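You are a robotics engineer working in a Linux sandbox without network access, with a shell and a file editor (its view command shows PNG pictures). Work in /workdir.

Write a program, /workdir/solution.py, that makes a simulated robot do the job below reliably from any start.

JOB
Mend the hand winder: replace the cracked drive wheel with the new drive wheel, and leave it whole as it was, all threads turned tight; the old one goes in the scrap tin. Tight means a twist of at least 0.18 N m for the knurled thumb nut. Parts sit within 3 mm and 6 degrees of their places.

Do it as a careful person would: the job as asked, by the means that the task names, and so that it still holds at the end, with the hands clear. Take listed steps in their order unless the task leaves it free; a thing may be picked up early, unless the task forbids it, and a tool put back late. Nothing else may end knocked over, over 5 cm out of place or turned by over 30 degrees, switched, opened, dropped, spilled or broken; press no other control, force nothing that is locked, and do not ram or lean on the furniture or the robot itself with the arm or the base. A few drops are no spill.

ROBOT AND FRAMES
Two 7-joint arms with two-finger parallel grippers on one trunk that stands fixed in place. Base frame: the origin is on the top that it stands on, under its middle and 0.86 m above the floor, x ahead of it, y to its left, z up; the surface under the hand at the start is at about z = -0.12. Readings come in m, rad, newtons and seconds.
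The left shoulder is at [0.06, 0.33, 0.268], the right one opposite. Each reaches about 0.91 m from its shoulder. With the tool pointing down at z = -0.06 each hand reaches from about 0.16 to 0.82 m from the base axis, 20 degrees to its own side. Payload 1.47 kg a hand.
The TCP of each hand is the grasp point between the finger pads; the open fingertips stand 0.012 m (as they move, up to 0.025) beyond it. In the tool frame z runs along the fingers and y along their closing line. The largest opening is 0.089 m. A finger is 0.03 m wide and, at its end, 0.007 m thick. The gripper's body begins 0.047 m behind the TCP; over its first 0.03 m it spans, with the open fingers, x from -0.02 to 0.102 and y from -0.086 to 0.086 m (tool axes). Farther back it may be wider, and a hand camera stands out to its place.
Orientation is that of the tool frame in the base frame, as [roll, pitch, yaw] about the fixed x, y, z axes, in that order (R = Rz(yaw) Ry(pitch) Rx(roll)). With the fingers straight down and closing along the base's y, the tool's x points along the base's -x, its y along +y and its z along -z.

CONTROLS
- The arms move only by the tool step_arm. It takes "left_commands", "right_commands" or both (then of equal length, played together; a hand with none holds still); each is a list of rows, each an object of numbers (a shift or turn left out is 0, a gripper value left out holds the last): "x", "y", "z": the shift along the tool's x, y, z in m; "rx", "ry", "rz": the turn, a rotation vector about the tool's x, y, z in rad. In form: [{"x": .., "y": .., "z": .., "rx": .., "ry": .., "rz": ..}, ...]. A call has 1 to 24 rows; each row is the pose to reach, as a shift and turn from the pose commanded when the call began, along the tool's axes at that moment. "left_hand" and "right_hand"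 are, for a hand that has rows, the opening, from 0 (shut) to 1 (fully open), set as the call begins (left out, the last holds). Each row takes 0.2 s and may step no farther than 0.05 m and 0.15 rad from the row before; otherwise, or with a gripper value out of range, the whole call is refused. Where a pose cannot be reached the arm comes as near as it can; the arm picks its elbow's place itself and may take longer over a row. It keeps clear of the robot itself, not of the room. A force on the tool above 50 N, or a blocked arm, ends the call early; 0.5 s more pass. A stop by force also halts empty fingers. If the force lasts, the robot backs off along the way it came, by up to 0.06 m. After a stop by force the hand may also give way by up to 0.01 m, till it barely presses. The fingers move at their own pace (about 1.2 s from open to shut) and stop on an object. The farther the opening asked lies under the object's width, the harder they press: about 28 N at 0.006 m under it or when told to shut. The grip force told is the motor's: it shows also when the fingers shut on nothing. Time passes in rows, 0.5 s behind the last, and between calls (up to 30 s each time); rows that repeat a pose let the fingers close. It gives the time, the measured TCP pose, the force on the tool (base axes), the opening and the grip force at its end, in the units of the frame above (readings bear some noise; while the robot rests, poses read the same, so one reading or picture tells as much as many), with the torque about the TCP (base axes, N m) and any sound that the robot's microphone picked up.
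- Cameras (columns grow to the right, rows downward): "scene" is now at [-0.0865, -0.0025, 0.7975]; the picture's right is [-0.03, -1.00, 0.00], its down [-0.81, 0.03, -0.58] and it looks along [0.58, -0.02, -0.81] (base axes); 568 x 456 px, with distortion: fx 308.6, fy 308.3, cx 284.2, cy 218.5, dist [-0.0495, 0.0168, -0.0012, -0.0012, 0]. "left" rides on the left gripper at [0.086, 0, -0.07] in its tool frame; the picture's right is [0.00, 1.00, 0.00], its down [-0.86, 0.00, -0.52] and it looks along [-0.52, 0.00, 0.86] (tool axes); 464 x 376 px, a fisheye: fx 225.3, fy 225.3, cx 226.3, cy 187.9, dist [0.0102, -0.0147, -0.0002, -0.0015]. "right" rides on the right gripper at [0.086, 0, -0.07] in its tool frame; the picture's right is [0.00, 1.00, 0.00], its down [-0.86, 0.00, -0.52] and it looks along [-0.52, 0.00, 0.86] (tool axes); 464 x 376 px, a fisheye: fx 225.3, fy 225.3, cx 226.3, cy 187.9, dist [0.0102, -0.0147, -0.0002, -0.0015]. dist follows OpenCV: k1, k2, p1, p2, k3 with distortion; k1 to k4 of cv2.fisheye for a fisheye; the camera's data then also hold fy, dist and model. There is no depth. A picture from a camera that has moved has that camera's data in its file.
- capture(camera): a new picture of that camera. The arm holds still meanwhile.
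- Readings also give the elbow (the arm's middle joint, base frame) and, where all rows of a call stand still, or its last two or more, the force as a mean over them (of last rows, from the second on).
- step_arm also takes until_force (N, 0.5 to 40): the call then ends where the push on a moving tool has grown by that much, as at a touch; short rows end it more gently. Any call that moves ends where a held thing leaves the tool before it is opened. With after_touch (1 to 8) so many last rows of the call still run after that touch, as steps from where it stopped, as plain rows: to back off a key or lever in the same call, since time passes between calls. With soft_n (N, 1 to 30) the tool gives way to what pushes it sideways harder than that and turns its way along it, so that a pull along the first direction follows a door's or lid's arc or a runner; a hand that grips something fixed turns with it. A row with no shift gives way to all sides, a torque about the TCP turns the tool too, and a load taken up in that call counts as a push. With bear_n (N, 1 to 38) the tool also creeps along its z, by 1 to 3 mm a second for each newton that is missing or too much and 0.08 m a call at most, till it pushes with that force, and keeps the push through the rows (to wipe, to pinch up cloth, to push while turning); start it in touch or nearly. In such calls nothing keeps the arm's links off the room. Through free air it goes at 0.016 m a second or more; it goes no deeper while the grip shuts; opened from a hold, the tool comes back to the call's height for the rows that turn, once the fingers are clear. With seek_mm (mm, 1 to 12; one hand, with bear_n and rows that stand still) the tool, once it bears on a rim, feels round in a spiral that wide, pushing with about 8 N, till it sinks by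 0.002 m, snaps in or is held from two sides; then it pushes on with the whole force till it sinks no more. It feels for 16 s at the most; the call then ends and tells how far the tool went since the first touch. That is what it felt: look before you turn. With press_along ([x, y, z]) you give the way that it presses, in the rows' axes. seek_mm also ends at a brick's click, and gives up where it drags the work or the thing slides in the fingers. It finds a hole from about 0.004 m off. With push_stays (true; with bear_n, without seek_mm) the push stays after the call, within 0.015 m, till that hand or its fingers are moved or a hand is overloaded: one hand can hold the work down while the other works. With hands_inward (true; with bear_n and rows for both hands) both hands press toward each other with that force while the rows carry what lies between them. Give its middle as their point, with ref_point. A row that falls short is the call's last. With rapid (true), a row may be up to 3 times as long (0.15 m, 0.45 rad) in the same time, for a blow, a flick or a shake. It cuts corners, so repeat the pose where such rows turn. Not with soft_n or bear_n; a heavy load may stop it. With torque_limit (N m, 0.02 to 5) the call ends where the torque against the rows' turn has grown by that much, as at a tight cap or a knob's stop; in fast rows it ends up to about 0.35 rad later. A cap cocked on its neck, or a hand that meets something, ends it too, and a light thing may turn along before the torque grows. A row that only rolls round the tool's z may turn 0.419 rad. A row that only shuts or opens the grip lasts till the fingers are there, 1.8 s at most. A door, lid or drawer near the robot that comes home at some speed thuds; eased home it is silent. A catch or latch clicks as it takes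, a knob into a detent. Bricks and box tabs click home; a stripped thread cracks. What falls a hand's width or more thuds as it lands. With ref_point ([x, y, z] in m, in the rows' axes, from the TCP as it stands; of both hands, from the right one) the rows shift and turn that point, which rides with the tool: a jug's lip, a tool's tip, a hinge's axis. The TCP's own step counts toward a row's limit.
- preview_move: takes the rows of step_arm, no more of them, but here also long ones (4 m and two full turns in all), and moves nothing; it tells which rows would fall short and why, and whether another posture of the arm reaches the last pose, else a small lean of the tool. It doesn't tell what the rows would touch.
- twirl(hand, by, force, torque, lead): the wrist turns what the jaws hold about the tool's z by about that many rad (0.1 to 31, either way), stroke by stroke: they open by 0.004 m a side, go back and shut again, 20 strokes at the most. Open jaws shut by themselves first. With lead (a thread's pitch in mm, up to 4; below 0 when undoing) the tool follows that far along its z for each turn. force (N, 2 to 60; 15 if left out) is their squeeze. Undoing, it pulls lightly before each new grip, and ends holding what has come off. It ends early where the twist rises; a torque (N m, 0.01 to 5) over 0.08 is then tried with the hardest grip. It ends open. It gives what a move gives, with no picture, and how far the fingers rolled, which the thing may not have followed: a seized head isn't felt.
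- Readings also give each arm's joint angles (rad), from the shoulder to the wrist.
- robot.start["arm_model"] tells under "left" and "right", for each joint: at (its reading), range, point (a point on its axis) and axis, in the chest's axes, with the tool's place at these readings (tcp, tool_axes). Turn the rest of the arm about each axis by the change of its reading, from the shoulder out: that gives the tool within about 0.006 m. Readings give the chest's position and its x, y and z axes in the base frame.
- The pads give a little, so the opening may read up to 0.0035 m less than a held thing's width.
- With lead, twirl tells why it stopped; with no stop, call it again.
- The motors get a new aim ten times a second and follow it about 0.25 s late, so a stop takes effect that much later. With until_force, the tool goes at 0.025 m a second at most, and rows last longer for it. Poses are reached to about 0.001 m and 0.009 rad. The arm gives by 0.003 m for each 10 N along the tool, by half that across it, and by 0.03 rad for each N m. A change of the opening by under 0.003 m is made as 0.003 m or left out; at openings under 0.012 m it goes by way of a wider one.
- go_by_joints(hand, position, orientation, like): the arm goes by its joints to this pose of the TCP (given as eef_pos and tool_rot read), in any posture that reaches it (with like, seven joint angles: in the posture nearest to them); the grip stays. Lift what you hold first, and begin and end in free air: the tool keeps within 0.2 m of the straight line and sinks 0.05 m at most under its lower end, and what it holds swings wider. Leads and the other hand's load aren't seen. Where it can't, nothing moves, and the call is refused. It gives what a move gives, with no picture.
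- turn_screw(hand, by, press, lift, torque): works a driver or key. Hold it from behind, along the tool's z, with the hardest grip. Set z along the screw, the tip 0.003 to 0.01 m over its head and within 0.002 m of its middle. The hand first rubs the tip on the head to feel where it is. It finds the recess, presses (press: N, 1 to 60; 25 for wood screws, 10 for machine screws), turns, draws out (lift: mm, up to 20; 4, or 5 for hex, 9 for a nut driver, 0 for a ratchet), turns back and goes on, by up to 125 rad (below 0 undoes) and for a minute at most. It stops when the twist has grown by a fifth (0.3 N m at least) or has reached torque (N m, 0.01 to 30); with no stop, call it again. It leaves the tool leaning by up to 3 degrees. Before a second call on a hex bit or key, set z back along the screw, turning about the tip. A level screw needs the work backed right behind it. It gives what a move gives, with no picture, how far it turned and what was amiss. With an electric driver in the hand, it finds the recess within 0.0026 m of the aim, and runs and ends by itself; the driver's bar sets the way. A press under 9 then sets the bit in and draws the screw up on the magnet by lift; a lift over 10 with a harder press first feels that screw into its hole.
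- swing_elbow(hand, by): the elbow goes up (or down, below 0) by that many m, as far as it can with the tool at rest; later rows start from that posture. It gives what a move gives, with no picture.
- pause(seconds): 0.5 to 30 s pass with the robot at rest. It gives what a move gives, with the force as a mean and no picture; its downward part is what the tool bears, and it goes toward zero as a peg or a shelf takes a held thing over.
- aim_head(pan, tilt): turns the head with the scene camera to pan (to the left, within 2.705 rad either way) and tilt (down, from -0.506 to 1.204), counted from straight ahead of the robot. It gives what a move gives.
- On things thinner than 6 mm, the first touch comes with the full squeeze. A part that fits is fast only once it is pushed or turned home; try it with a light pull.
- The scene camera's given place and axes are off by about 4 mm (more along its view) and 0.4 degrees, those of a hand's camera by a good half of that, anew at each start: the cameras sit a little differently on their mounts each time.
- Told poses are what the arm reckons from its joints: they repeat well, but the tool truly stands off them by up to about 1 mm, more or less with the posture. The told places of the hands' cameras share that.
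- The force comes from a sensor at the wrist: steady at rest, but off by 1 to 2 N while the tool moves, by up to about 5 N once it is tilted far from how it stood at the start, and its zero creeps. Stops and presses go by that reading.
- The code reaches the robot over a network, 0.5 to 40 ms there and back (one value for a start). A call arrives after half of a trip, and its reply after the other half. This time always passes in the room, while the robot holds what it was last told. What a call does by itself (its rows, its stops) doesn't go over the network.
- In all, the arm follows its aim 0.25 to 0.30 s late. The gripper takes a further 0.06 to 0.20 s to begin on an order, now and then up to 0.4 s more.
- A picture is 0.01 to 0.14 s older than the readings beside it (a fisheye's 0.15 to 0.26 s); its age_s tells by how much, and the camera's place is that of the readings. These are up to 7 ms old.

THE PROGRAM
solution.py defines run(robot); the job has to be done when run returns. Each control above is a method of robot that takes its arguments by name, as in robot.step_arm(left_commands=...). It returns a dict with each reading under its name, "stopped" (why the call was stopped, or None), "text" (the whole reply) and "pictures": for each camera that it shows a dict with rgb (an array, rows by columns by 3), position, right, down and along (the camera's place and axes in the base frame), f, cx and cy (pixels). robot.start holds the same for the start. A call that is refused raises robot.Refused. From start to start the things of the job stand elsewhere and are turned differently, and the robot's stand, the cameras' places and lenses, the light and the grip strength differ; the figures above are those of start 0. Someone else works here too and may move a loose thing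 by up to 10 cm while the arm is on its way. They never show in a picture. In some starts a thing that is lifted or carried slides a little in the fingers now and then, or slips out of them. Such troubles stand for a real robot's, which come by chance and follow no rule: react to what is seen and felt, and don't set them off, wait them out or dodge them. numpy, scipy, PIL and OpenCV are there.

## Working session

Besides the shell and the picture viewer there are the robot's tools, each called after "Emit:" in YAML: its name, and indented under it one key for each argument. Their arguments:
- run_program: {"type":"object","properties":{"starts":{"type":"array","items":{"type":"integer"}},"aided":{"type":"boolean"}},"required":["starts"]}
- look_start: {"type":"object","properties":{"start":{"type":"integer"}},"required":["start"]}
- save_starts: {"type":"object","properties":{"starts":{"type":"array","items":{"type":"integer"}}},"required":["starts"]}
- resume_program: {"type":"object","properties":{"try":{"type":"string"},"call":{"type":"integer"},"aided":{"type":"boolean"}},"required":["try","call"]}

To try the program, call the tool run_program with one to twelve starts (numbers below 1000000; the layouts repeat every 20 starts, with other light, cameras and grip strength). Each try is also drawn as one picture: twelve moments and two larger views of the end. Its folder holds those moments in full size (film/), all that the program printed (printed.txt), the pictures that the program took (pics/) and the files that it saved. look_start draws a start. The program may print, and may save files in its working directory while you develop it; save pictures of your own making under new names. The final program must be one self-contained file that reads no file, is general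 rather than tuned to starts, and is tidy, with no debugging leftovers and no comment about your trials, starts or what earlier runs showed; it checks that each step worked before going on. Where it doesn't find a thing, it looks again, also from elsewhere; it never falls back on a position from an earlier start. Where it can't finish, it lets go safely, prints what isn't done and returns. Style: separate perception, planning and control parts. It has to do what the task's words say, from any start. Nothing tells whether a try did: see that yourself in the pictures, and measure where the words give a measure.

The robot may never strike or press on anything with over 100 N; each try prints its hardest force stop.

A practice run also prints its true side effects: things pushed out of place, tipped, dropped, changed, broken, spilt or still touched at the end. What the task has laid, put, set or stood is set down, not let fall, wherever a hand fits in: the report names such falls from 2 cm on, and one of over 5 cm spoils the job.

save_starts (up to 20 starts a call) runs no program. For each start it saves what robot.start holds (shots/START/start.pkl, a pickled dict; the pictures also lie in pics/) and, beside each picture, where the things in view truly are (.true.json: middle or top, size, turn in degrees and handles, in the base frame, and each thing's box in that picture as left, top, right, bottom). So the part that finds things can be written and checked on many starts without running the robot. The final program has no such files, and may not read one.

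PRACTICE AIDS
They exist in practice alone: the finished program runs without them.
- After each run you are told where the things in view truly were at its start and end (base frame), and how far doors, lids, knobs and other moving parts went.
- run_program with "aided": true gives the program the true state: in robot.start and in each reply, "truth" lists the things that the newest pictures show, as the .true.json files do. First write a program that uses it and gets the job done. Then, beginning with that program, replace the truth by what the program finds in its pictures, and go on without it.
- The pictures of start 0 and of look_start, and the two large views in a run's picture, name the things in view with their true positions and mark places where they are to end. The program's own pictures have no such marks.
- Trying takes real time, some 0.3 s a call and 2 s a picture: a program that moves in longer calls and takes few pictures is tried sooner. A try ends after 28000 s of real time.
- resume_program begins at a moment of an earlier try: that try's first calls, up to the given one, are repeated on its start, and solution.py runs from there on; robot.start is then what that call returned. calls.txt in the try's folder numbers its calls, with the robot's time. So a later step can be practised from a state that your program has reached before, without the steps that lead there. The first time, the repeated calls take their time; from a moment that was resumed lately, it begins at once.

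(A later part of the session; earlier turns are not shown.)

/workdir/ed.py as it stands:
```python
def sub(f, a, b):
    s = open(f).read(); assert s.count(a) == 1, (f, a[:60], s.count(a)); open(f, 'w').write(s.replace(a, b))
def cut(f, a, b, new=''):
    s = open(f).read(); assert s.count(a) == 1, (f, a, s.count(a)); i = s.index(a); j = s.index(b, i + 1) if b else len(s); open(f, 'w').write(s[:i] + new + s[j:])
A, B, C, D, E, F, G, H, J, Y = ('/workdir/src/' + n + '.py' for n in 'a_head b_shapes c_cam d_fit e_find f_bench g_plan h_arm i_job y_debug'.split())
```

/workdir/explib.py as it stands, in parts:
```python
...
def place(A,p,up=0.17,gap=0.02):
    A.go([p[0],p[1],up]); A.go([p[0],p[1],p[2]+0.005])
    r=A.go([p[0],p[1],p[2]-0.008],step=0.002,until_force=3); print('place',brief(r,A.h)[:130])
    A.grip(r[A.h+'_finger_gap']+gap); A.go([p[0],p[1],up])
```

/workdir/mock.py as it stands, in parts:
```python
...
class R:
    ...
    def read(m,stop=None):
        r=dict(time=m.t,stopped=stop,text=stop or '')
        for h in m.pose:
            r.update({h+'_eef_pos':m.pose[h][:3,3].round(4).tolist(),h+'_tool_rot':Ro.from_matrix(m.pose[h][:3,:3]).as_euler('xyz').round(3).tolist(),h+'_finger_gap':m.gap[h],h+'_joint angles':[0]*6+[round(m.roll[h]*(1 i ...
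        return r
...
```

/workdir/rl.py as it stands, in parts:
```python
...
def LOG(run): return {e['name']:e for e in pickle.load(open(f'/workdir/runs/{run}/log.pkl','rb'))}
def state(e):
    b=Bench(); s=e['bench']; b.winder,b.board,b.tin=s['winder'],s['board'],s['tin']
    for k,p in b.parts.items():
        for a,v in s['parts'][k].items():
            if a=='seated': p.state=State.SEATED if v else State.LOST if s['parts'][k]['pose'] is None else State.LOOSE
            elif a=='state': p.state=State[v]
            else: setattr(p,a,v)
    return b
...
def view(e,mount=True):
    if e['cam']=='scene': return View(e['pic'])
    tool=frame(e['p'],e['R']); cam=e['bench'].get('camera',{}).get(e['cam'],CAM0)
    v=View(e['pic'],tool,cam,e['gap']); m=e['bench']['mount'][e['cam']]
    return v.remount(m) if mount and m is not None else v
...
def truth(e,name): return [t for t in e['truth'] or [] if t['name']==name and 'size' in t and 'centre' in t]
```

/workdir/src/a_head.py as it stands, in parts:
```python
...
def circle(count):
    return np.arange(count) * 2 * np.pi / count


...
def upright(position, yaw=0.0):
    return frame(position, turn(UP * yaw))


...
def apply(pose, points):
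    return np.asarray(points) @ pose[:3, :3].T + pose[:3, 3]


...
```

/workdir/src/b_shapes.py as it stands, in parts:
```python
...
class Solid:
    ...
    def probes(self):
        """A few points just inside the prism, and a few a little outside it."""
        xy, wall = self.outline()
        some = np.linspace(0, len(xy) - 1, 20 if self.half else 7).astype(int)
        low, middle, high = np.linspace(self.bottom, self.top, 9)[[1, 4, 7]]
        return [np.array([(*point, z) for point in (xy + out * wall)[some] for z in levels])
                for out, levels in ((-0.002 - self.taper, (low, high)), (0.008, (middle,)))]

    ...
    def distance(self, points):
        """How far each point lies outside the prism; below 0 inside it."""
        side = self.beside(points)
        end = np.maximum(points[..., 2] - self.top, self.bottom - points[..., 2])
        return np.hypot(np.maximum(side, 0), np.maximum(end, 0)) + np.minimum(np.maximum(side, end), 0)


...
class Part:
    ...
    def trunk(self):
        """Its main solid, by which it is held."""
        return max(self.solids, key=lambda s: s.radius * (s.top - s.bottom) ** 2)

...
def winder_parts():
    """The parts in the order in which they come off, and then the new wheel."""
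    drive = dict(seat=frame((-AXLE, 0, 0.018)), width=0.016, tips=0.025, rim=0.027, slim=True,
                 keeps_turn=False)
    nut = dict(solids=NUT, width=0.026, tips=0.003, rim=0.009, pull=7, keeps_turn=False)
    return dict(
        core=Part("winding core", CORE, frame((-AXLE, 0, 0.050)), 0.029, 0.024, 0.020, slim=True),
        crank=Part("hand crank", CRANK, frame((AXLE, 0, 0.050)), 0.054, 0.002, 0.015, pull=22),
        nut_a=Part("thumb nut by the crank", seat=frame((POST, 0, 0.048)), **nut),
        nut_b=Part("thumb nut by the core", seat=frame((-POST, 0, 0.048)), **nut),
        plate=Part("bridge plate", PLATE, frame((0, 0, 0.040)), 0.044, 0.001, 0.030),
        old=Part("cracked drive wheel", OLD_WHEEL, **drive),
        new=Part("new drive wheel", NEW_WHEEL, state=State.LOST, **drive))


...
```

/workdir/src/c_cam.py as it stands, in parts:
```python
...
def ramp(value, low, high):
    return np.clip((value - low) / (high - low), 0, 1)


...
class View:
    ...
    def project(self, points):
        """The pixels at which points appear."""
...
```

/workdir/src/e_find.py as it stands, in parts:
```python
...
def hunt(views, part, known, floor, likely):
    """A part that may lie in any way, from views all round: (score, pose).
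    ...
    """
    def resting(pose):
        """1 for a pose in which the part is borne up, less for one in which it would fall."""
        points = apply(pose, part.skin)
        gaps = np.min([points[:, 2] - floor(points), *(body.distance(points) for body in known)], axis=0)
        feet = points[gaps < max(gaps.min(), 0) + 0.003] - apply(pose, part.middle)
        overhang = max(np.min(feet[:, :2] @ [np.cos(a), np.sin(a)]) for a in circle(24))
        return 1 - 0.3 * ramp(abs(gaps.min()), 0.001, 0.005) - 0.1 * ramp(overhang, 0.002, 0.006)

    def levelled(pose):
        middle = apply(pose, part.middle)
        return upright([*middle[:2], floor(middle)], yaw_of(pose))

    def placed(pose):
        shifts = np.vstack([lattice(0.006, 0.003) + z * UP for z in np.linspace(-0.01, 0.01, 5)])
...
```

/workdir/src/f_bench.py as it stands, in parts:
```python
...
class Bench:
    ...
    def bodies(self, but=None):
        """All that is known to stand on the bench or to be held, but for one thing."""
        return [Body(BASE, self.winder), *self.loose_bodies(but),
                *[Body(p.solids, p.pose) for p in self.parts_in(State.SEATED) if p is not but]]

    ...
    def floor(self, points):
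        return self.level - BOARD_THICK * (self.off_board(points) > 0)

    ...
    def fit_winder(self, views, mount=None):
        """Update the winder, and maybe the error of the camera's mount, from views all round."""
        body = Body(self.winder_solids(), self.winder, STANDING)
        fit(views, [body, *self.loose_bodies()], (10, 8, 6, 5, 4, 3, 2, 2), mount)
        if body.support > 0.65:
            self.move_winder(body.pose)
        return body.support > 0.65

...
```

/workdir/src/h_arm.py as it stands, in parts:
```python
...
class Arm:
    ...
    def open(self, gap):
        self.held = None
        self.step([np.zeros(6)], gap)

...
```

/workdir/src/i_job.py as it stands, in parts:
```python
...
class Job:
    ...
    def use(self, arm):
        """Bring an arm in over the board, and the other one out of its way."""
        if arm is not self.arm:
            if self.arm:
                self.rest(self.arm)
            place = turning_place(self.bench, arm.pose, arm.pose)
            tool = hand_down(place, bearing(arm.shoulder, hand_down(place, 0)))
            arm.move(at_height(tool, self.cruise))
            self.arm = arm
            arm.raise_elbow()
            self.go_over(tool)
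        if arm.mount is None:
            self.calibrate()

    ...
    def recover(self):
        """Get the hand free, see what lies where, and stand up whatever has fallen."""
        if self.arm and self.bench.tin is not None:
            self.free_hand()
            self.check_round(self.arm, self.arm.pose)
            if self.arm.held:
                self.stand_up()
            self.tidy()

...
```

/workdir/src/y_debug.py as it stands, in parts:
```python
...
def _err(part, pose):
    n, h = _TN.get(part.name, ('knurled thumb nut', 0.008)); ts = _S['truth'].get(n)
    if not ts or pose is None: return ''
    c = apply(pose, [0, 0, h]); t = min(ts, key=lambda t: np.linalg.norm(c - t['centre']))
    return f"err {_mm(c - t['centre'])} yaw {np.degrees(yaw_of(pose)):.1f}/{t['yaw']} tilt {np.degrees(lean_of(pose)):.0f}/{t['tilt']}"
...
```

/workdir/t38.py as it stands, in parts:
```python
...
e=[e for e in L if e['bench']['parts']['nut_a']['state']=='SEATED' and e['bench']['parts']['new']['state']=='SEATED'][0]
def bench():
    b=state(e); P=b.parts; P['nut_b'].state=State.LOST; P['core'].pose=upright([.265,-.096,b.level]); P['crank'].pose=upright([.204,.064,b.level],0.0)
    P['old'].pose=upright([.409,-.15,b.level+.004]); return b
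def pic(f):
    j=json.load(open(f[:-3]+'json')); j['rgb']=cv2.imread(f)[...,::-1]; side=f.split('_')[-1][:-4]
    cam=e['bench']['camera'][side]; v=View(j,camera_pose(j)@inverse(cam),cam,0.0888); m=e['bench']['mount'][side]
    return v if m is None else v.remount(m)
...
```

```bash
cd /workdir && cat > t39.py <<'EOF'
import sys
__name__='x'; exec(open('t38.py').read())
b=bench(); V=[pic(f) for f in fs[16:20]]; m=np.zeros(6); print(b.fit_winder(V,m),m,e['bench']['mount']); e['bench']['mount']['right']=m
for i in [int(a) for a in sys.argv[1:]]:
    V=[pic(f) for f in fs[i:i+4]]; b=bench(); p=b.parts['nut_b']; p.pose=upright([.36,.3,.1]); b.fit_winder(V)
    s,pose=hunt(V,p,b.bodies(p),b.floor,b.near_board); print(i,round(s,2),apply(pose,p.middle),pose[:3,2],flush=True)
EOF
OMP_NUM_THREADS=1 python t39.py 20 24 28 32 > o1 & OMP_NUM_THREADS=1 python t39.py 76 80 84 88 > o2; wait; cat o1; tail -4 o2; sed -n '524,536p' runs/038_start113/calls.txt | cut -d' ' -f1,2 | tr '\n' ';'
python - <<'EOF'
import cv2,numpy as np,glob
fs=sorted(glob.glob('runs/038_start113/pics/*.png'))[-92:]
import sys; sys.argv=['x']; __name__='x'; exec(open('t38.py').read())
ims=[]
for f in fs[8:12]:
    v=pic(f); x,y=v.project(np.array([.396,.426,.014])); x=int(np.clip(x-40,0,384)); y=int(np.clip(y-30,0,316))
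    ims.append(cv2.resize(v.rgb[y:y+60,x:x+80].astype(np.uint8),(300,225),interpolation=cv2.INTER_CUBIC))
cv2.imwrite('v/a.png',np.hstack(ims)[...,::-1])
EOF
```

```text
True [-0.001 -0.001  0.    -0.002 -0.002  0.   ] {'left': array([ 0.002,  0.002, -0.003, -0.   , -0.005, -0.   ]), 'right': None}
20 0.44 [ 0.521 -0.049  0.042] [ 0.778 -0.194 -0.597]
24 0.44 [ 0.523 -0.049  0.041] [ 0.729  0.188 -0.658]
28 0.44 [ 0.536 -0.046  0.042] [ 0.848 -0.138 -0.512]
32 0.4 [ 0.538 -0.042  0.041] [ 0.785  0.182 -0.592]
76 0.38 [0.397 0.425 0.009] [-0.111 -0.229  0.967]
80 0.34 [0.397 0.425 0.008] [ 0.038 -0.407 -0.913]
84 0.37 [0.331 0.069 0.049] [-0.028 -0.257 -0.966]
88 0.3 [0.396 0.416 0.021] [0.269 0.963 0.013]
524 900.2;525 902.0;526 914.8;527 916.4;528 918.1;529 919.7;530 920.5;531 921.3;532 923.5;533 925.4;534 926.2;535 926.2;536 927.6;
```

View /workdir/v/a.png

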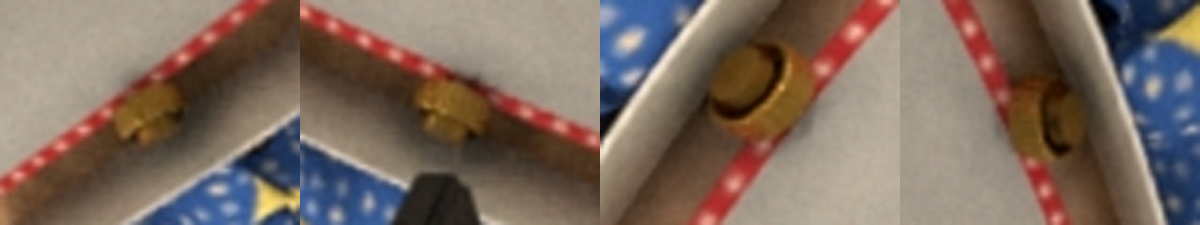

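```bash
cd /workdir && cat > e6.py <<'EOF'
from ed import *
cut(E, "    def resting(pose):", "    def levelled(pose):", '''    def resting(pose):
        """1 for a pose in which the part is borne up, less if it would fall or is in another's place."""
        points = apply(pose, part.skin)
        gaps = np.min([points[:, 2] - floor(points), *(body.distance(points) for body in known)], axis=0)
        feet = points[gaps < max(gaps.min(), 0) + 0.003] - apply(pose, part.middle)
        overhang = max(np.min(feet[:, :2] @ [np.cos(a), np.sin(a)]) for a in circle(24))
        inner = apply(pose, part.trunk.probes()[0])
        overlap = np.mean(np.min([body.distance(inner) for body in known], axis=0) < 0)
        doubt = (np.interp(abs(gaps.min()), (0.001, 0.005, 0.008, 0.016), (0, 0.3, 0.3, 0.7))
                 + 0.1 * ramp(overhang, 0.002, 0.006) + 0.7 * ramp(overlap, 0.25, 0.5))
        return max(1 - doubt, 0)

''')
EOF
cp -r src src_bak7; PYTHONPATH=. python e6.py; cat > t40.py <<'EOF'
# hunts replayed with the old and new scoring: real lost parts, and phantoms
import sys
exec(open('rl.py').read())
np.set_printoptions(suppress=True,precision=3,linewidth=200)
new_hunt=hunt; exec(open('src_bak7/e_find.py').read()); old_hunt=hunt
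TN={'core':('winding core',.031),'crank':('hand crank',.019),'plate':('bridge plate',.004),'old':('cracked drive wheel',.026),'new':('drive wheel',.026)}
jobs=[]
for run in sorted(sum((glob.glob('runs/'+g) for g in sys.argv[2:]),[])):
    try: L=list(LOG(run[5:]).values())
    except Exception: continue
    R=[k for k,e in enumerate(L) if 'check_round' in e['where'] and 'calibrate' not in e['where']]
    for i in range(0,len(R)-3,4):
        es=[L[k] for k in R[i:i+4]]
        if 'state' not in es[0]['bench']['parts']['core'] or R[i+3]+1>=len(L): continue
        for k,p in es[0]['bench']['parts'].items():
            if p['state']=='LOST': jobs.append((run,es,k,L[R[i+3]+1]['bench']['parts'][k]))
for run,es,k,after in jobs[int(sys.argv[1])::2]:
    b=state(es[0]); V=[view(e) for e in es]; b.fit_winder(V); p=b.parts[k]
    n,h=TN.get(k,('knurled thumb nut',.008)); T=[t['centre'] for e in es for t in truth(e,n)]
    r=[f(V,p,b.bodies(p),b.floor,b.near_board) for f in (old_hunt,new_hunt)]
    err=[round(min([np.linalg.norm(apply(x[1],[0,0,h])-t) for t in T],default=-.001)*1e3) for x in r]
    print(run[5:].replace('start',''),es[0]['name'],k,after['state'][:2],f"{r[0][0]:.2f} {r[1][0]:.2f}",err,round(np.linalg.norm((r[0][1]-r[1][1])[:3,3])*1e3),flush=True)
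EOF
G='02[1-9]* 03[0-5]* 039*'; set -f; OMP_NUM_THREADS=1 timeout 3000 python t40.py 0 $G > o1 2>&1 & OMP_NUM_THREADS=1 timeout 3000 python t40.py 1 $G > o2 2>&1; wait; cat o1 o2 | wc -l; sort o1 o2 | awk '{d=$5-$6; if (d<0) d=-d; if (d>0.02 || $NF>3 || $6<0.55) print}'
```

```text
Still running in the background as job /tmp/bash_jobs.1000/d4423d494678 (pid 9524).
```

```bash
cd /workdir; ls /tmp/bash_jobs.1000/d4423d494678; cat /tmp/bash_jobs.1000/d4423d494678/stdout | head -80; cat /tmp/bash_jobs.1000/d4423d494678/stderr | tail; wc -l o1 o2; ls src; wc -l src/*
```

```text
pid
stderr
stdout
waiter
  23 o1
  25 o2
  48 total
a_head.py
b_shapes.py
c_cam.py
d_fit.py
dc.py
e_find.py
f_bench.py
g_plan.py
h_arm.py
i_job.py
y_debug.py
   101 src/a_head.py
   236 src/b_shapes.py
   124 src/c_cam.py
   120 src/d_fit.py
   126 src/dc.py
   181 src/e_find.py
   257 src/f_bench.py
   324 src/g_plan.py
   123 src/h_arm.py
   501 src/i_job.py
    98 src/y_debug.py
  2191 total
```

```bash
cd /workdir; cat src/a_head.py src/b_shapes.py src/c_cam.py
```

```text
"""Mend the hand winder: swap its cracked drive wheel for the new one.

The winder comes apart in the reverse of its leaflet's order (core, crank, thumb nuts,
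bridge plate, drive wheel) and goes together again in the leaflet's order.  The file has
five parts: shapes, perception, planning, control and the job itself.  Units are m, rad,
N and s; a pose is a 4 x 4 matrix in the base frame unless its name says otherwise.
"""
from dataclasses import dataclass, replace
from enum import Enum, auto
from functools import cache, cached_property, partial
from itertools import product

import cv2
import numpy as np
from scipy import ndimage
from scipy.spatial.transform import Rotation

UP = np.array([0.0, 0.0, 1.0])


class Trouble(Exception):
    """A step did not work out."""


def wrap(angle):
    return (angle + np.pi) % (2 * np.pi) - np.pi


def unit(v):
    return v / np.maximum(np.linalg.norm(v, axis=-1, keepdims=True), 1e-12)


def turn(rotvec):
    return Rotation.from_rotvec(rotvec).as_matrix()


def rotvec(matrix):
    return Rotation.from_matrix(matrix).as_rotvec()


def circle(count):
    return np.arange(count) * 2 * np.pi / count


def lattice(radius, spacing):
    """Level shifts that cover a square about the origin."""
    steps = np.arange(-round(radius / spacing), round(radius / spacing) + 1) * spacing
    return np.array([(x, y, 0.0) for x in steps for y in steps])


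def best_first(scored):
    """The things of (score, thing) pairs, by falling score."""
    return [thing for _, thing in sorted(scored, key=lambda pair: -pair[0])]


def best_of(scored):
    """The (score, thing) pair with the highest score."""
    return max(scored, key=lambda pair: pair[0], default=(0.0, None))


def frame(position=(0, 0, 0), axes=None):
    pose = np.eye(4)
    pose[:3, 3] = position
    if axes is not None:
        pose[:3, :3] = axes
    return pose


def upright(position, yaw=0.0):
    return frame(position, turn(UP * yaw))


def inverse(pose):
    return frame(-pose[:3, :3].T @ pose[:3, 3], pose[:3, :3].T)


def apply(pose, points):
    return np.asarray(points) @ pose[:3, :3].T + pose[:3, 3]


def shifted(pose, by):
    return frame(pose[:3, 3] + by, pose[:3, :3])


def nudged(pose, step, axes):
    """The pose shifted by step[:3] and turned in place by step[3:], in another pose's axes."""
    shift, spin = step.reshape(2, 3) @ axes[:3, :3].T
    return frame(pose[:3, 3] + shift, turn(spin) @ pose[:3, :3])


def yaw_of(pose):
    return np.arctan2(pose[1, 0], pose[0, 0])


def lean_of(pose):
    return np.arccos(np.clip(pose[2, 2], -1, 1))


def apart(a, b):
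    """Level distance between two poses."""
    return np.linalg.norm(a[:2, 3] - b[:2, 3])


# ======================================================================================
# Shapes
# ======================================================================================

@dataclass
class Solid:
    """An upright prism on a rounded rectangle; with no `half` sizes it is a cylinder."""
    colour: str
    radius: float
    bottom: float
    top: float
    fillets: tuple = (0.0, 0.001)   # radii of its lower and upper edge
    at: tuple = (0.0, 0.0)
    half: tuple = None
    holes: tuple = ()               # (x, radius) of round holes on the prism's middle line
    taper: float = 0.0              # how much smaller the radius is at the top

    def outline(self):
        """Points round the prism and its holes, each with the normal of its wall."""
        straight = np.array(self.half) - self.radius if self.half else np.zeros(2)
        count = int(np.clip(self.radius / 0.0012, 4, 18)) * 4
        angles = (np.arange(count) + 0.5) * 2 * np.pi / count
        normals = [np.c_[np.cos(angles), np.sin(angles)]]
        points = [normals[0] * self.radius + np.sign(normals[0]) * straight]
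        for k in (0, 1) if self.half else ():
            n = max(2, round(straight[1 - k] / 0.0015))
            for side in (-1, 1):
                wall, run = np.eye(2)[k] * side, np.eye(2)[1 - k] * straight[1 - k]
                points.append(wall * self.half[k] + np.outer(np.linspace(-1, 1, n), run))
                normals.append(np.tile(wall, (n, 1)))
        for x, radius in self.holes:
            points.append([x, 0] + normals[0] * radius)
            normals.append(-normals[0])
        return np.vstack(points) + self.at, np.vstack(normals)

    def probes(self):
        """A few points just inside the prism, and a few a little outside it."""
        xy, wall = self.outline()
        some = np.linspace(0, len(xy) - 1, 20 if self.half else 7).astype(int)
        low, middle, high = np.linspace(self.bottom, self.top, 9)[[1, 4, 7]]
        return [np.array([(*point, z) for point in (xy + out * wall)[some] for z in levels])
                for out, levels in ((-0.002 - self.taper, (low, high)), (0.008, (middle,)))]

    def contour(self, eye, creases=False):
        """Where the prism's surface turns away from the eye: points and outward normals.

        With `creases` also the edges between an end and a wall that both face the eye.
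        """
        xy, wall = self.outline()
        facing = np.sum(wall * (eye[:2] - xy), axis=1) > 0
        wall = np.c_[wall, np.zeros(len(wall))]
        points, normals = [], []
        for z, way, fillet, inset in ((self.bottom, -1, self.fillets[0], 0),
                                      (self.top, 1, self.fillets[1], self.taper)):
            end_facing = way * (eye[2] - z) > 0
            on = (facing != end_facing) | (creases and end_facing)
            rim = np.c_[xy[on], np.full(on.sum(), z)] - inset * wall[on]
            between = wall[on] + way * UP
            out = unit(np.cross(np.cross(UP, wall[on]), rim - eye))
            out *= np.sign(np.sum(out * between, axis=1, keepdims=True))
            crease = (facing & end_facing)[on, None]
            points.append(rim + fillet * (np.where(crease, unit(between), out) - between))
            normals.append(out)
        to_eye = eye[:2] - self.at
        if not self.half and np.linalg.norm(to_eye) > 1.1 * self.radius:
            zs = np.arange(self.bottom + self.fillets[0], self.top - self.fillets[1], 0.0015)
            radii = np.interp(zs, [self.bottom, self.top], [self.radius, self.radius - self.taper])
            for side in (-1, 1):
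                a = np.arctan2(*to_eye[::-1]) + side * np.arccos(self.radius / np.linalg.norm(to_eye))
                out = np.array([np.cos(a), np.sin(a), 0])
                points.append([*self.at, 0] + np.outer(radii, out) + np.outer(zs, UP))
                normals.append(np.tile(out, (len(zs), 1)))
        return np.vstack(points), np.vstack(normals)

    def hit(self, eye, rays):
        """How far along each ray from the eye the prism begins; infinite on a miss."""
        eye = eye - [*self.at, 0]
        rays = np.where(np.abs(rays) < 1e-9, 1e-9, rays)

        def between(k, low, high):
            a, b = (low - eye[k]) / rays[:, k], (high - eye[k]) / rays[:, k]
            return np.minimum(a, b), np.maximum(a, b)

        spans = [between(2, self.bottom, self.top)]
        if self.half:
            spans += [between(k, -self.half[k], self.half[k]) for k in (0, 1)]
        else:
            level = np.sum(rays[:, :2] ** 2, axis=1)
            middle = -(rays[:, :2] @ eye[:2]) / level
            reach = middle ** 2 - (eye[:2] @ eye[:2] - self.radius ** 2) / level
            reach = np.sign(reach) * np.sqrt(np.abs(reach))
            spans.append((middle - reach, middle + reach))
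        near, far = np.max([s[0] for s in spans], axis=0), np.min([s[1] for s in spans], axis=0)
        solid = (near < far) & (near > 0)
        for x, radius in self.holes:
            ends = [eye[:2] + rays[:, :2] * t[:, None] - [x, 0] for t in (near, far)]
            solid &= np.maximum(*(np.linalg.norm(e, axis=1) for e in ends)) > radius
        return np.where(solid, near, np.inf)

    def beside(self, points):
        """How far each point lies outside the prism's footprint; below 0 inside it."""
        straight = np.array(self.half) - self.radius if self.half else 0
        outside = np.maximum(np.abs(points[..., :2] - self.at) - straight, 0)
        side = np.linalg.norm(outside, axis=-1) - self.radius
        for x, radius in self.holes:
            side = np.maximum(side, radius - np.linalg.norm(points[..., :2] - [x, 0], axis=-1))
        return side

    def distance(self, points):
        """How far each point lies outside the prism; below 0 inside it."""
        side = self.beside(points)
        end = np.maximum(points[..., 2] - self.top, self.bottom - points[..., 2])
        return np.hypot(np.maximum(side, 0), np.maximum(end, 0)) + np.minimum(np.maximum(side, end), 0)


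AXLE, POST = 0.0288, 0.09     # from the winder's middle; its x points to the flywheel

BASE = [Solid("blue", 0.004, 0, 0.016, (0.005, 0.0038), half=(0.1075, 0.0499)),
        *[Solid("blue", 0.008, 0.016, 0.040, at=(x, 0)) for x in (-POST, POST)],
        *[Solid("grey", 0.003, 0.040, 0.057, at=(x, 0)) for x in (-POST, POST)],
        Solid("grey", 0.0108, 0.016, 0.018, (0, 0), (-AXLE, 0)),
        Solid("grey", 0.004, 0.018, 0.045, (0, 0.002), (-AXLE, 0)),
        Solid("grey", 0.0379, 0.030, 0.032, (0.001, 0.001), (AXLE, 0)),
        Solid("grey", 0.0078, 0.032, 0.065, (0, 0.003), (AXLE, 0))]
SHAFT = [Solid("brass", 0.012, 0.014, 0.0145, (0, 0)), Solid("brass", 0.0081, 0.0145, 0.052, (0, 0.004))]
OLD_WHEEL = [Solid("dark", 0.019, 0, 0.014, (0.002, 0.002)), *SHAFT]
NEW_WHEEL = [Solid("red", 0.019, 0, 0.014, (0.002, 0.002)), *SHAFT]
PLATE = [Solid("cream", 0.012, 0, 0.008, (0, 0), half=(0.105, 0.022),
               holes=((-POST, 0.0041), (-AXLE, 0.0091), (AXLE, 0.0091), (POST, 0.0041)))]
NUT = [Solid("brass", 0.0132, 0.004, 0.016, (0.002, 0.002)), Solid("brass", 0.008, 0, 0.004, (0, 0))]
CRANK = [Solid("dark", 0.0269, 0, 0.014, (0.002, 0.0032)), Solid("dark", 0.012, 0.014, 0.020),
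         Solid("brown", 0.0057, 0.014, 0.038, (0, 0.0026), (0.0207, 0))]
CORE = [Solid("brass", 0.0219, 0, 0.0037, (0.0005, 0.0005)),
        Solid("brass", 0.0152, 0.0037, 0.062, (0, 0.0028), taper=0.0026)]
TIN_EDGES = [Solid("grey", 0.012, z, z + 0.002, (0, 0), half=(0.054, 0.054)) for z in (0, 0.026)]
TIN = [Solid("grey", 0.012, 0, 0.004, half=(0.054, 0.054)),
       *[Solid("grey", 0.001, 0, 0.028, at=(x, 0), half=(0.001, 0.05)) for x in (-0.053, 0.053)],
       *[Solid("grey", 0.001, 0, 0.028, at=(0, y), half=(0.05, 0.001)) for y in (-0.053, 0.053)]]
BOARD_HALF, BOARD_THICK = np.array([0.32, 0.16]), 0.008
BOARD = [Solid("grey", 0.002, -0.0001, 0, (0, 0), half=(0.3125, 0.1525))]    # inside its red border


class State(Enum):
    SEATED = auto()      # on its place on the winder
    LOOSE = auto()       # standing by itself, or held
    FALLEN = auto()      # lying so that it has to be stood up before it can be used
    LOST = auto()
    SCRAPPED = auto()


@dataclass(eq=False)
class Part:
    """A part of the winder: how it is made and taken, and where it is now."""
    name: str
    solids: list
    seat: np.ndarray           # its pose in the winder's frame
    width: float               # between the fingers
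    tips: float                # how far above its foot the fingertips take it
    rim: float                 # how far above its seat it meets what it goes on
    slim: bool = False         # it can be taken with a leaning hand
    pull: float = 10           # the most that it may take to draw it off
    keeps_turn: bool = True    # it has to go back turned as it was
    state: State = State.SEATED
    pose: np.ndarray = None
    in_hand: np.ndarray = None    # its pose in the tool's frame while it is held
    looks: np.ndarray = None      # the same as the hand's camera alone makes it out
    missed: tuple = ()            # tool poses that have failed to pick it up since it fell

    @property
    def seated(self):
        return self.state is State.SEATED

    @cached_property
    def trunk(self):
        """Its main solid, by which it is held."""
        return max(self.solids, key=lambda s: s.radius * (s.top - s.bottom) ** 2)

    @property
    def middle(self):
        return UP * (self.trunk.bottom + self.trunk.top) / 2

    @cached_property
    def corners(self):
        """Points round the lower and upper edges of its solids."""
        return np.array([(x, y, z) for s in self.solids for x, y in s.outline()[0][::4]
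                         for z in (s.bottom, s.top)])

    @cached_property
    def skin(self):
        """Points all over its solids."""
        points = []
        for s in self.solids:
            levels = np.linspace(s.bottom, s.top, int((s.top - s.bottom) / 0.004) + 2)
            points += [(x, y, z) for x, y in s.outline()[0][::2] for z in levels]
            grid = lattice(max(s.half or [s.radius]), 0.005) + [*s.at, 0]
            points += [(x, y, z) for x, y, _ in grid[s.beside(grid) < 0] for z in (s.bottom, s.top)]
        return np.array(points)

    def on_seat(self):
        """Its solids in the winder's frame."""
        x, y, z = self.seat[:3, 3]
        return [replace(s, bottom=s.bottom + z, top=s.top + z, at=(s.at[0] + x, s.at[1] + y))
                for s in self.solids]


def winder_parts():
    """The parts in the order in which they come off, and then the new wheel."""
    drive = dict(seat=frame((-AXLE, 0, 0.018)), width=0.016, tips=0.025, rim=0.027, slim=True,
                 keeps_turn=False)
    nut = dict(solids=NUT, width=0.026, tips=0.003, rim=0.009, pull=7, keeps_turn=False)
    return dict(
        core=Part("winding core", CORE, frame((-AXLE, 0, 0.050)), 0.029, 0.024, 0.020, slim=True),
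        crank=Part("hand crank", CRANK, frame((AXLE, 0, 0.050)), 0.054, 0.002, 0.015, pull=22),
        nut_a=Part("thumb nut by the crank", seat=frame((POST, 0, 0.048)), **nut),
        nut_b=Part("thumb nut by the core", seat=frame((-POST, 0, 0.048)), **nut),
        plate=Part("bridge plate", PLATE, frame((0, 0, 0.040)), 0.044, 0.001, 0.030),
        old=Part("cracked drive wheel", OLD_WHEEL, **drive),
        new=Part("new drive wheel", NEW_WHEEL, state=State.LOST, **drive))


def fingertip(gap):
    """How far the fingertips stand beyond the TCP at this opening."""
    return np.interp(gap, [0, 0.026, 0.044, 0.054, 0.07, 0.089],
                     [0.0243, 0.0248, 0.0234, 0.022, 0.0185, 0.012])


def finger_solids(gap):
    """Both fingers in the tool's frame: the thin ends, the thicker middles, the linkages."""
    tip = fingertip(gap)
    return [Solid("dark", 0.001, back, front, at=(0, side * (gap + thick - 0.002) / 2),
                  half=(0.016, thick / 2))
            for side in (-1, 1)
            for thick, back, front in ((0.010, tip - 0.02, tip + 0.001),
                                       (0.017, tip - 0.04, tip - 0.016), (0.05, -0.07, tip - 0.038))]


# ======================================================================================
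# Perception
# ======================================================================================

def ramp(value, low, high):
    return np.clip((value - low) / (high - low), 0, 1)


def camera_pose(picture):
    axes = np.column_stack([picture[k] for k in ("right", "down", "along")])
    return frame(picture["position"], turn(rotvec(axes)))


class View:
    """One picture with its lens.  A hand's `camera` pose is given in the frame of its `tool`."""

    def __init__(self, picture, tool=None, camera=None, gap=None):
        self.rgb = picture["rgb"].astype(np.float32)
        self.focal = np.array([picture["f"], picture.get("fy", picture["f"])])
        self.middle = np.array([picture["cx"], picture["cy"]])
        self.dist = np.array(picture.get("dist", np.zeros(5)), float)
        self.fisheye = picture.get("model") == "fisheye"
        self.told = camera_pose(picture) if tool is None else tool @ camera
        self.pose, self.tool, self.gap = self.told, tool, gap

    def remount(self, mount):
        """Correct a hand camera's pose by its mount's error: a shift and turn in tool axes."""
        self.pose = nudged(self.told, mount, self.tool)
        return self

    @property
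    def eye(self):
        return self.pose[:3, 3]

    def project(self, points):
        """The pixels at which points appear."""
        local = (np.asarray(points) - self.eye) @ self.pose[:3, :3]
        if self.fisheye:
            off_axis = np.maximum(np.linalg.norm(local[..., :2], axis=-1), 1e-9)
            angle = np.arctan2(off_axis, local[..., 2])
            bent = angle * np.polyval([*self.dist[3::-1], 1], angle ** 2)
            return local[..., :2] * (bent / off_axis)[..., None] * self.focal + self.middle
        x, y = (np.clip(local[..., k] / np.maximum(local[..., 2], 1e-6), -2, 2) for k in (0, 1))
        k1, k2, p1, p2, k3 = self.dist
        r2 = x * x + y * y
        scale = np.polyval([k3, k2, k1, 1], r2)
        flat = np.stack([x * scale + 2 * p1 * x * y + p2 * (r2 + 2 * x * x),
                         y * scale + 2 * p2 * x * y + p1 * (r2 + 2 * y * y)], -1)
        return flat * self.focal + self.middle

    def rays(self, pixels):
        """The directions in which pixels look."""
        flat = (np.asarray(pixels, float).reshape(-1, 2) - self.middle) / self.focal
        if self.fisheye:
            bent = np.maximum(np.linalg.norm(flat, axis=1), 1e-9)
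            angle = bent
            for _ in range(4):
                angle = bent / np.polyval([*self.dist[3::-1], 1], angle ** 2)
            local = np.c_[flat * (np.sin(angle) / bent)[:, None], np.cos(angle)]
        else:
            flat = cv2.undistortPoints(flat[:, None], np.eye(3), self.dist)[:, 0]
            local = unit(np.c_[flat, np.ones(len(flat))])
        return local @ self.pose[:3, :3].T

    def on_level(self, pixels, z):
        rays = self.rays(pixels)
        return self.eye + rays * ((z - self.eye[2]) / np.minimum(rays[:, 2], -1e-3))[:, None]

    def shows(self, pixels):
        """Which pixels lie well inside the picture, and off the gripper's own body."""
        rows, columns = self.rgb.shape[:2]
        inside = np.all((pixels > 4) & (pixels < [columns - 5, rows - 5]), axis=-1)
        if self.fisheye:
            flat = (pixels - self.middle) / self.focal
            inside &= (np.linalg.norm(flat, axis=-1) < 0.98) & (flat[..., 1] < 0.53)
        return inside

    def fingers(self):
        """The hand's own fingers, as bodies that hide things from its camera."""
        return [] if self.tool is None else [Body(finger_solids(self.gap), self.tool)]

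    def sample(self, image, pixels):
        """The image's values at pixel places given in an array of any shape."""
        places = np.moveaxis(pixels[..., ::-1], -1, 0)
        planes = np.moveaxis(np.atleast_3d(image), -1, 0)
        return np.stack([ndimage.map_coordinates(plane, places, order=1, mode="nearest")
                         for plane in planes], -1)

    @cached_property
    def likeness(self):
        """For each of the parts' colours, how like it each pixel is (0 to 1)."""
        red, green, blue = np.moveaxis(np.log(cv2.GaussianBlur(self.rgb, (0, 0), 0.7) + 8), -1, 0)
        warm, yellow = red - green, green - blue
        for within in (0.25, 0.15, 0.1):    # take the light's own cast from what is nearly grey
            plain = (np.hypot(warm, yellow) < within) & (green > 4.3) & (red < 5.53)
            if plain.sum() > 500:
                warm, yellow = warm - np.median(warm[plain]), yellow - np.median(yellow[plain])
        grey = ramp(np.hypot(warm, yellow), 0.38, 0.2)
        return {"blue": ramp(-warm - yellow, 0.15, 0.35) * ramp(yellow, -0.55, -0.35),
                "red": ramp(warm, 0.32, 0.55),
                "brass": ramp(yellow - warm, 0.08, 0.28) * ramp(yellow, 0.15, 0.35),
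                "brown": ramp(warm, 0.12, 0.3),
                "dark": grey * ramp(green - np.percentile(green, 70), -0.25, -0.6),
                "cream": grey * (0.5 + 0.5 * ramp(yellow, 0.02, 0.055)),
                "grey": grey}

    @cached_property
    def edges(self):
        """For each of eight directions, how clear an edge across it lies near each pixel."""
        smooth = np.sqrt(cv2.GaussianBlur(self.rgb, (0, 0), 0.8))
        down, right = np.gradient(smooth, axis=(0, 1))
        maps = []
        for angle in np.arange(8) * np.pi / 8:
            across = np.linalg.norm(np.cos(angle) * right + np.sin(angle) * down, axis=2)
            along = np.linalg.norm(np.cos(angle) * down - np.sin(angle) * right, axis=2)
            maps.append(cv2.GaussianBlur(ramp(across - along, 0.05, 0.5), (0, 0), 0.8))
        return np.array(maps)

    @cached_property
    def rough_edges(self):
        """The same for a coarse search, with each edge spread over a few pixels."""
        return ndimage.gaussian_filter(ndimage.maximum_filter(self.edges, (1, 3, 3)), (0, 1.5, 1.5))
```

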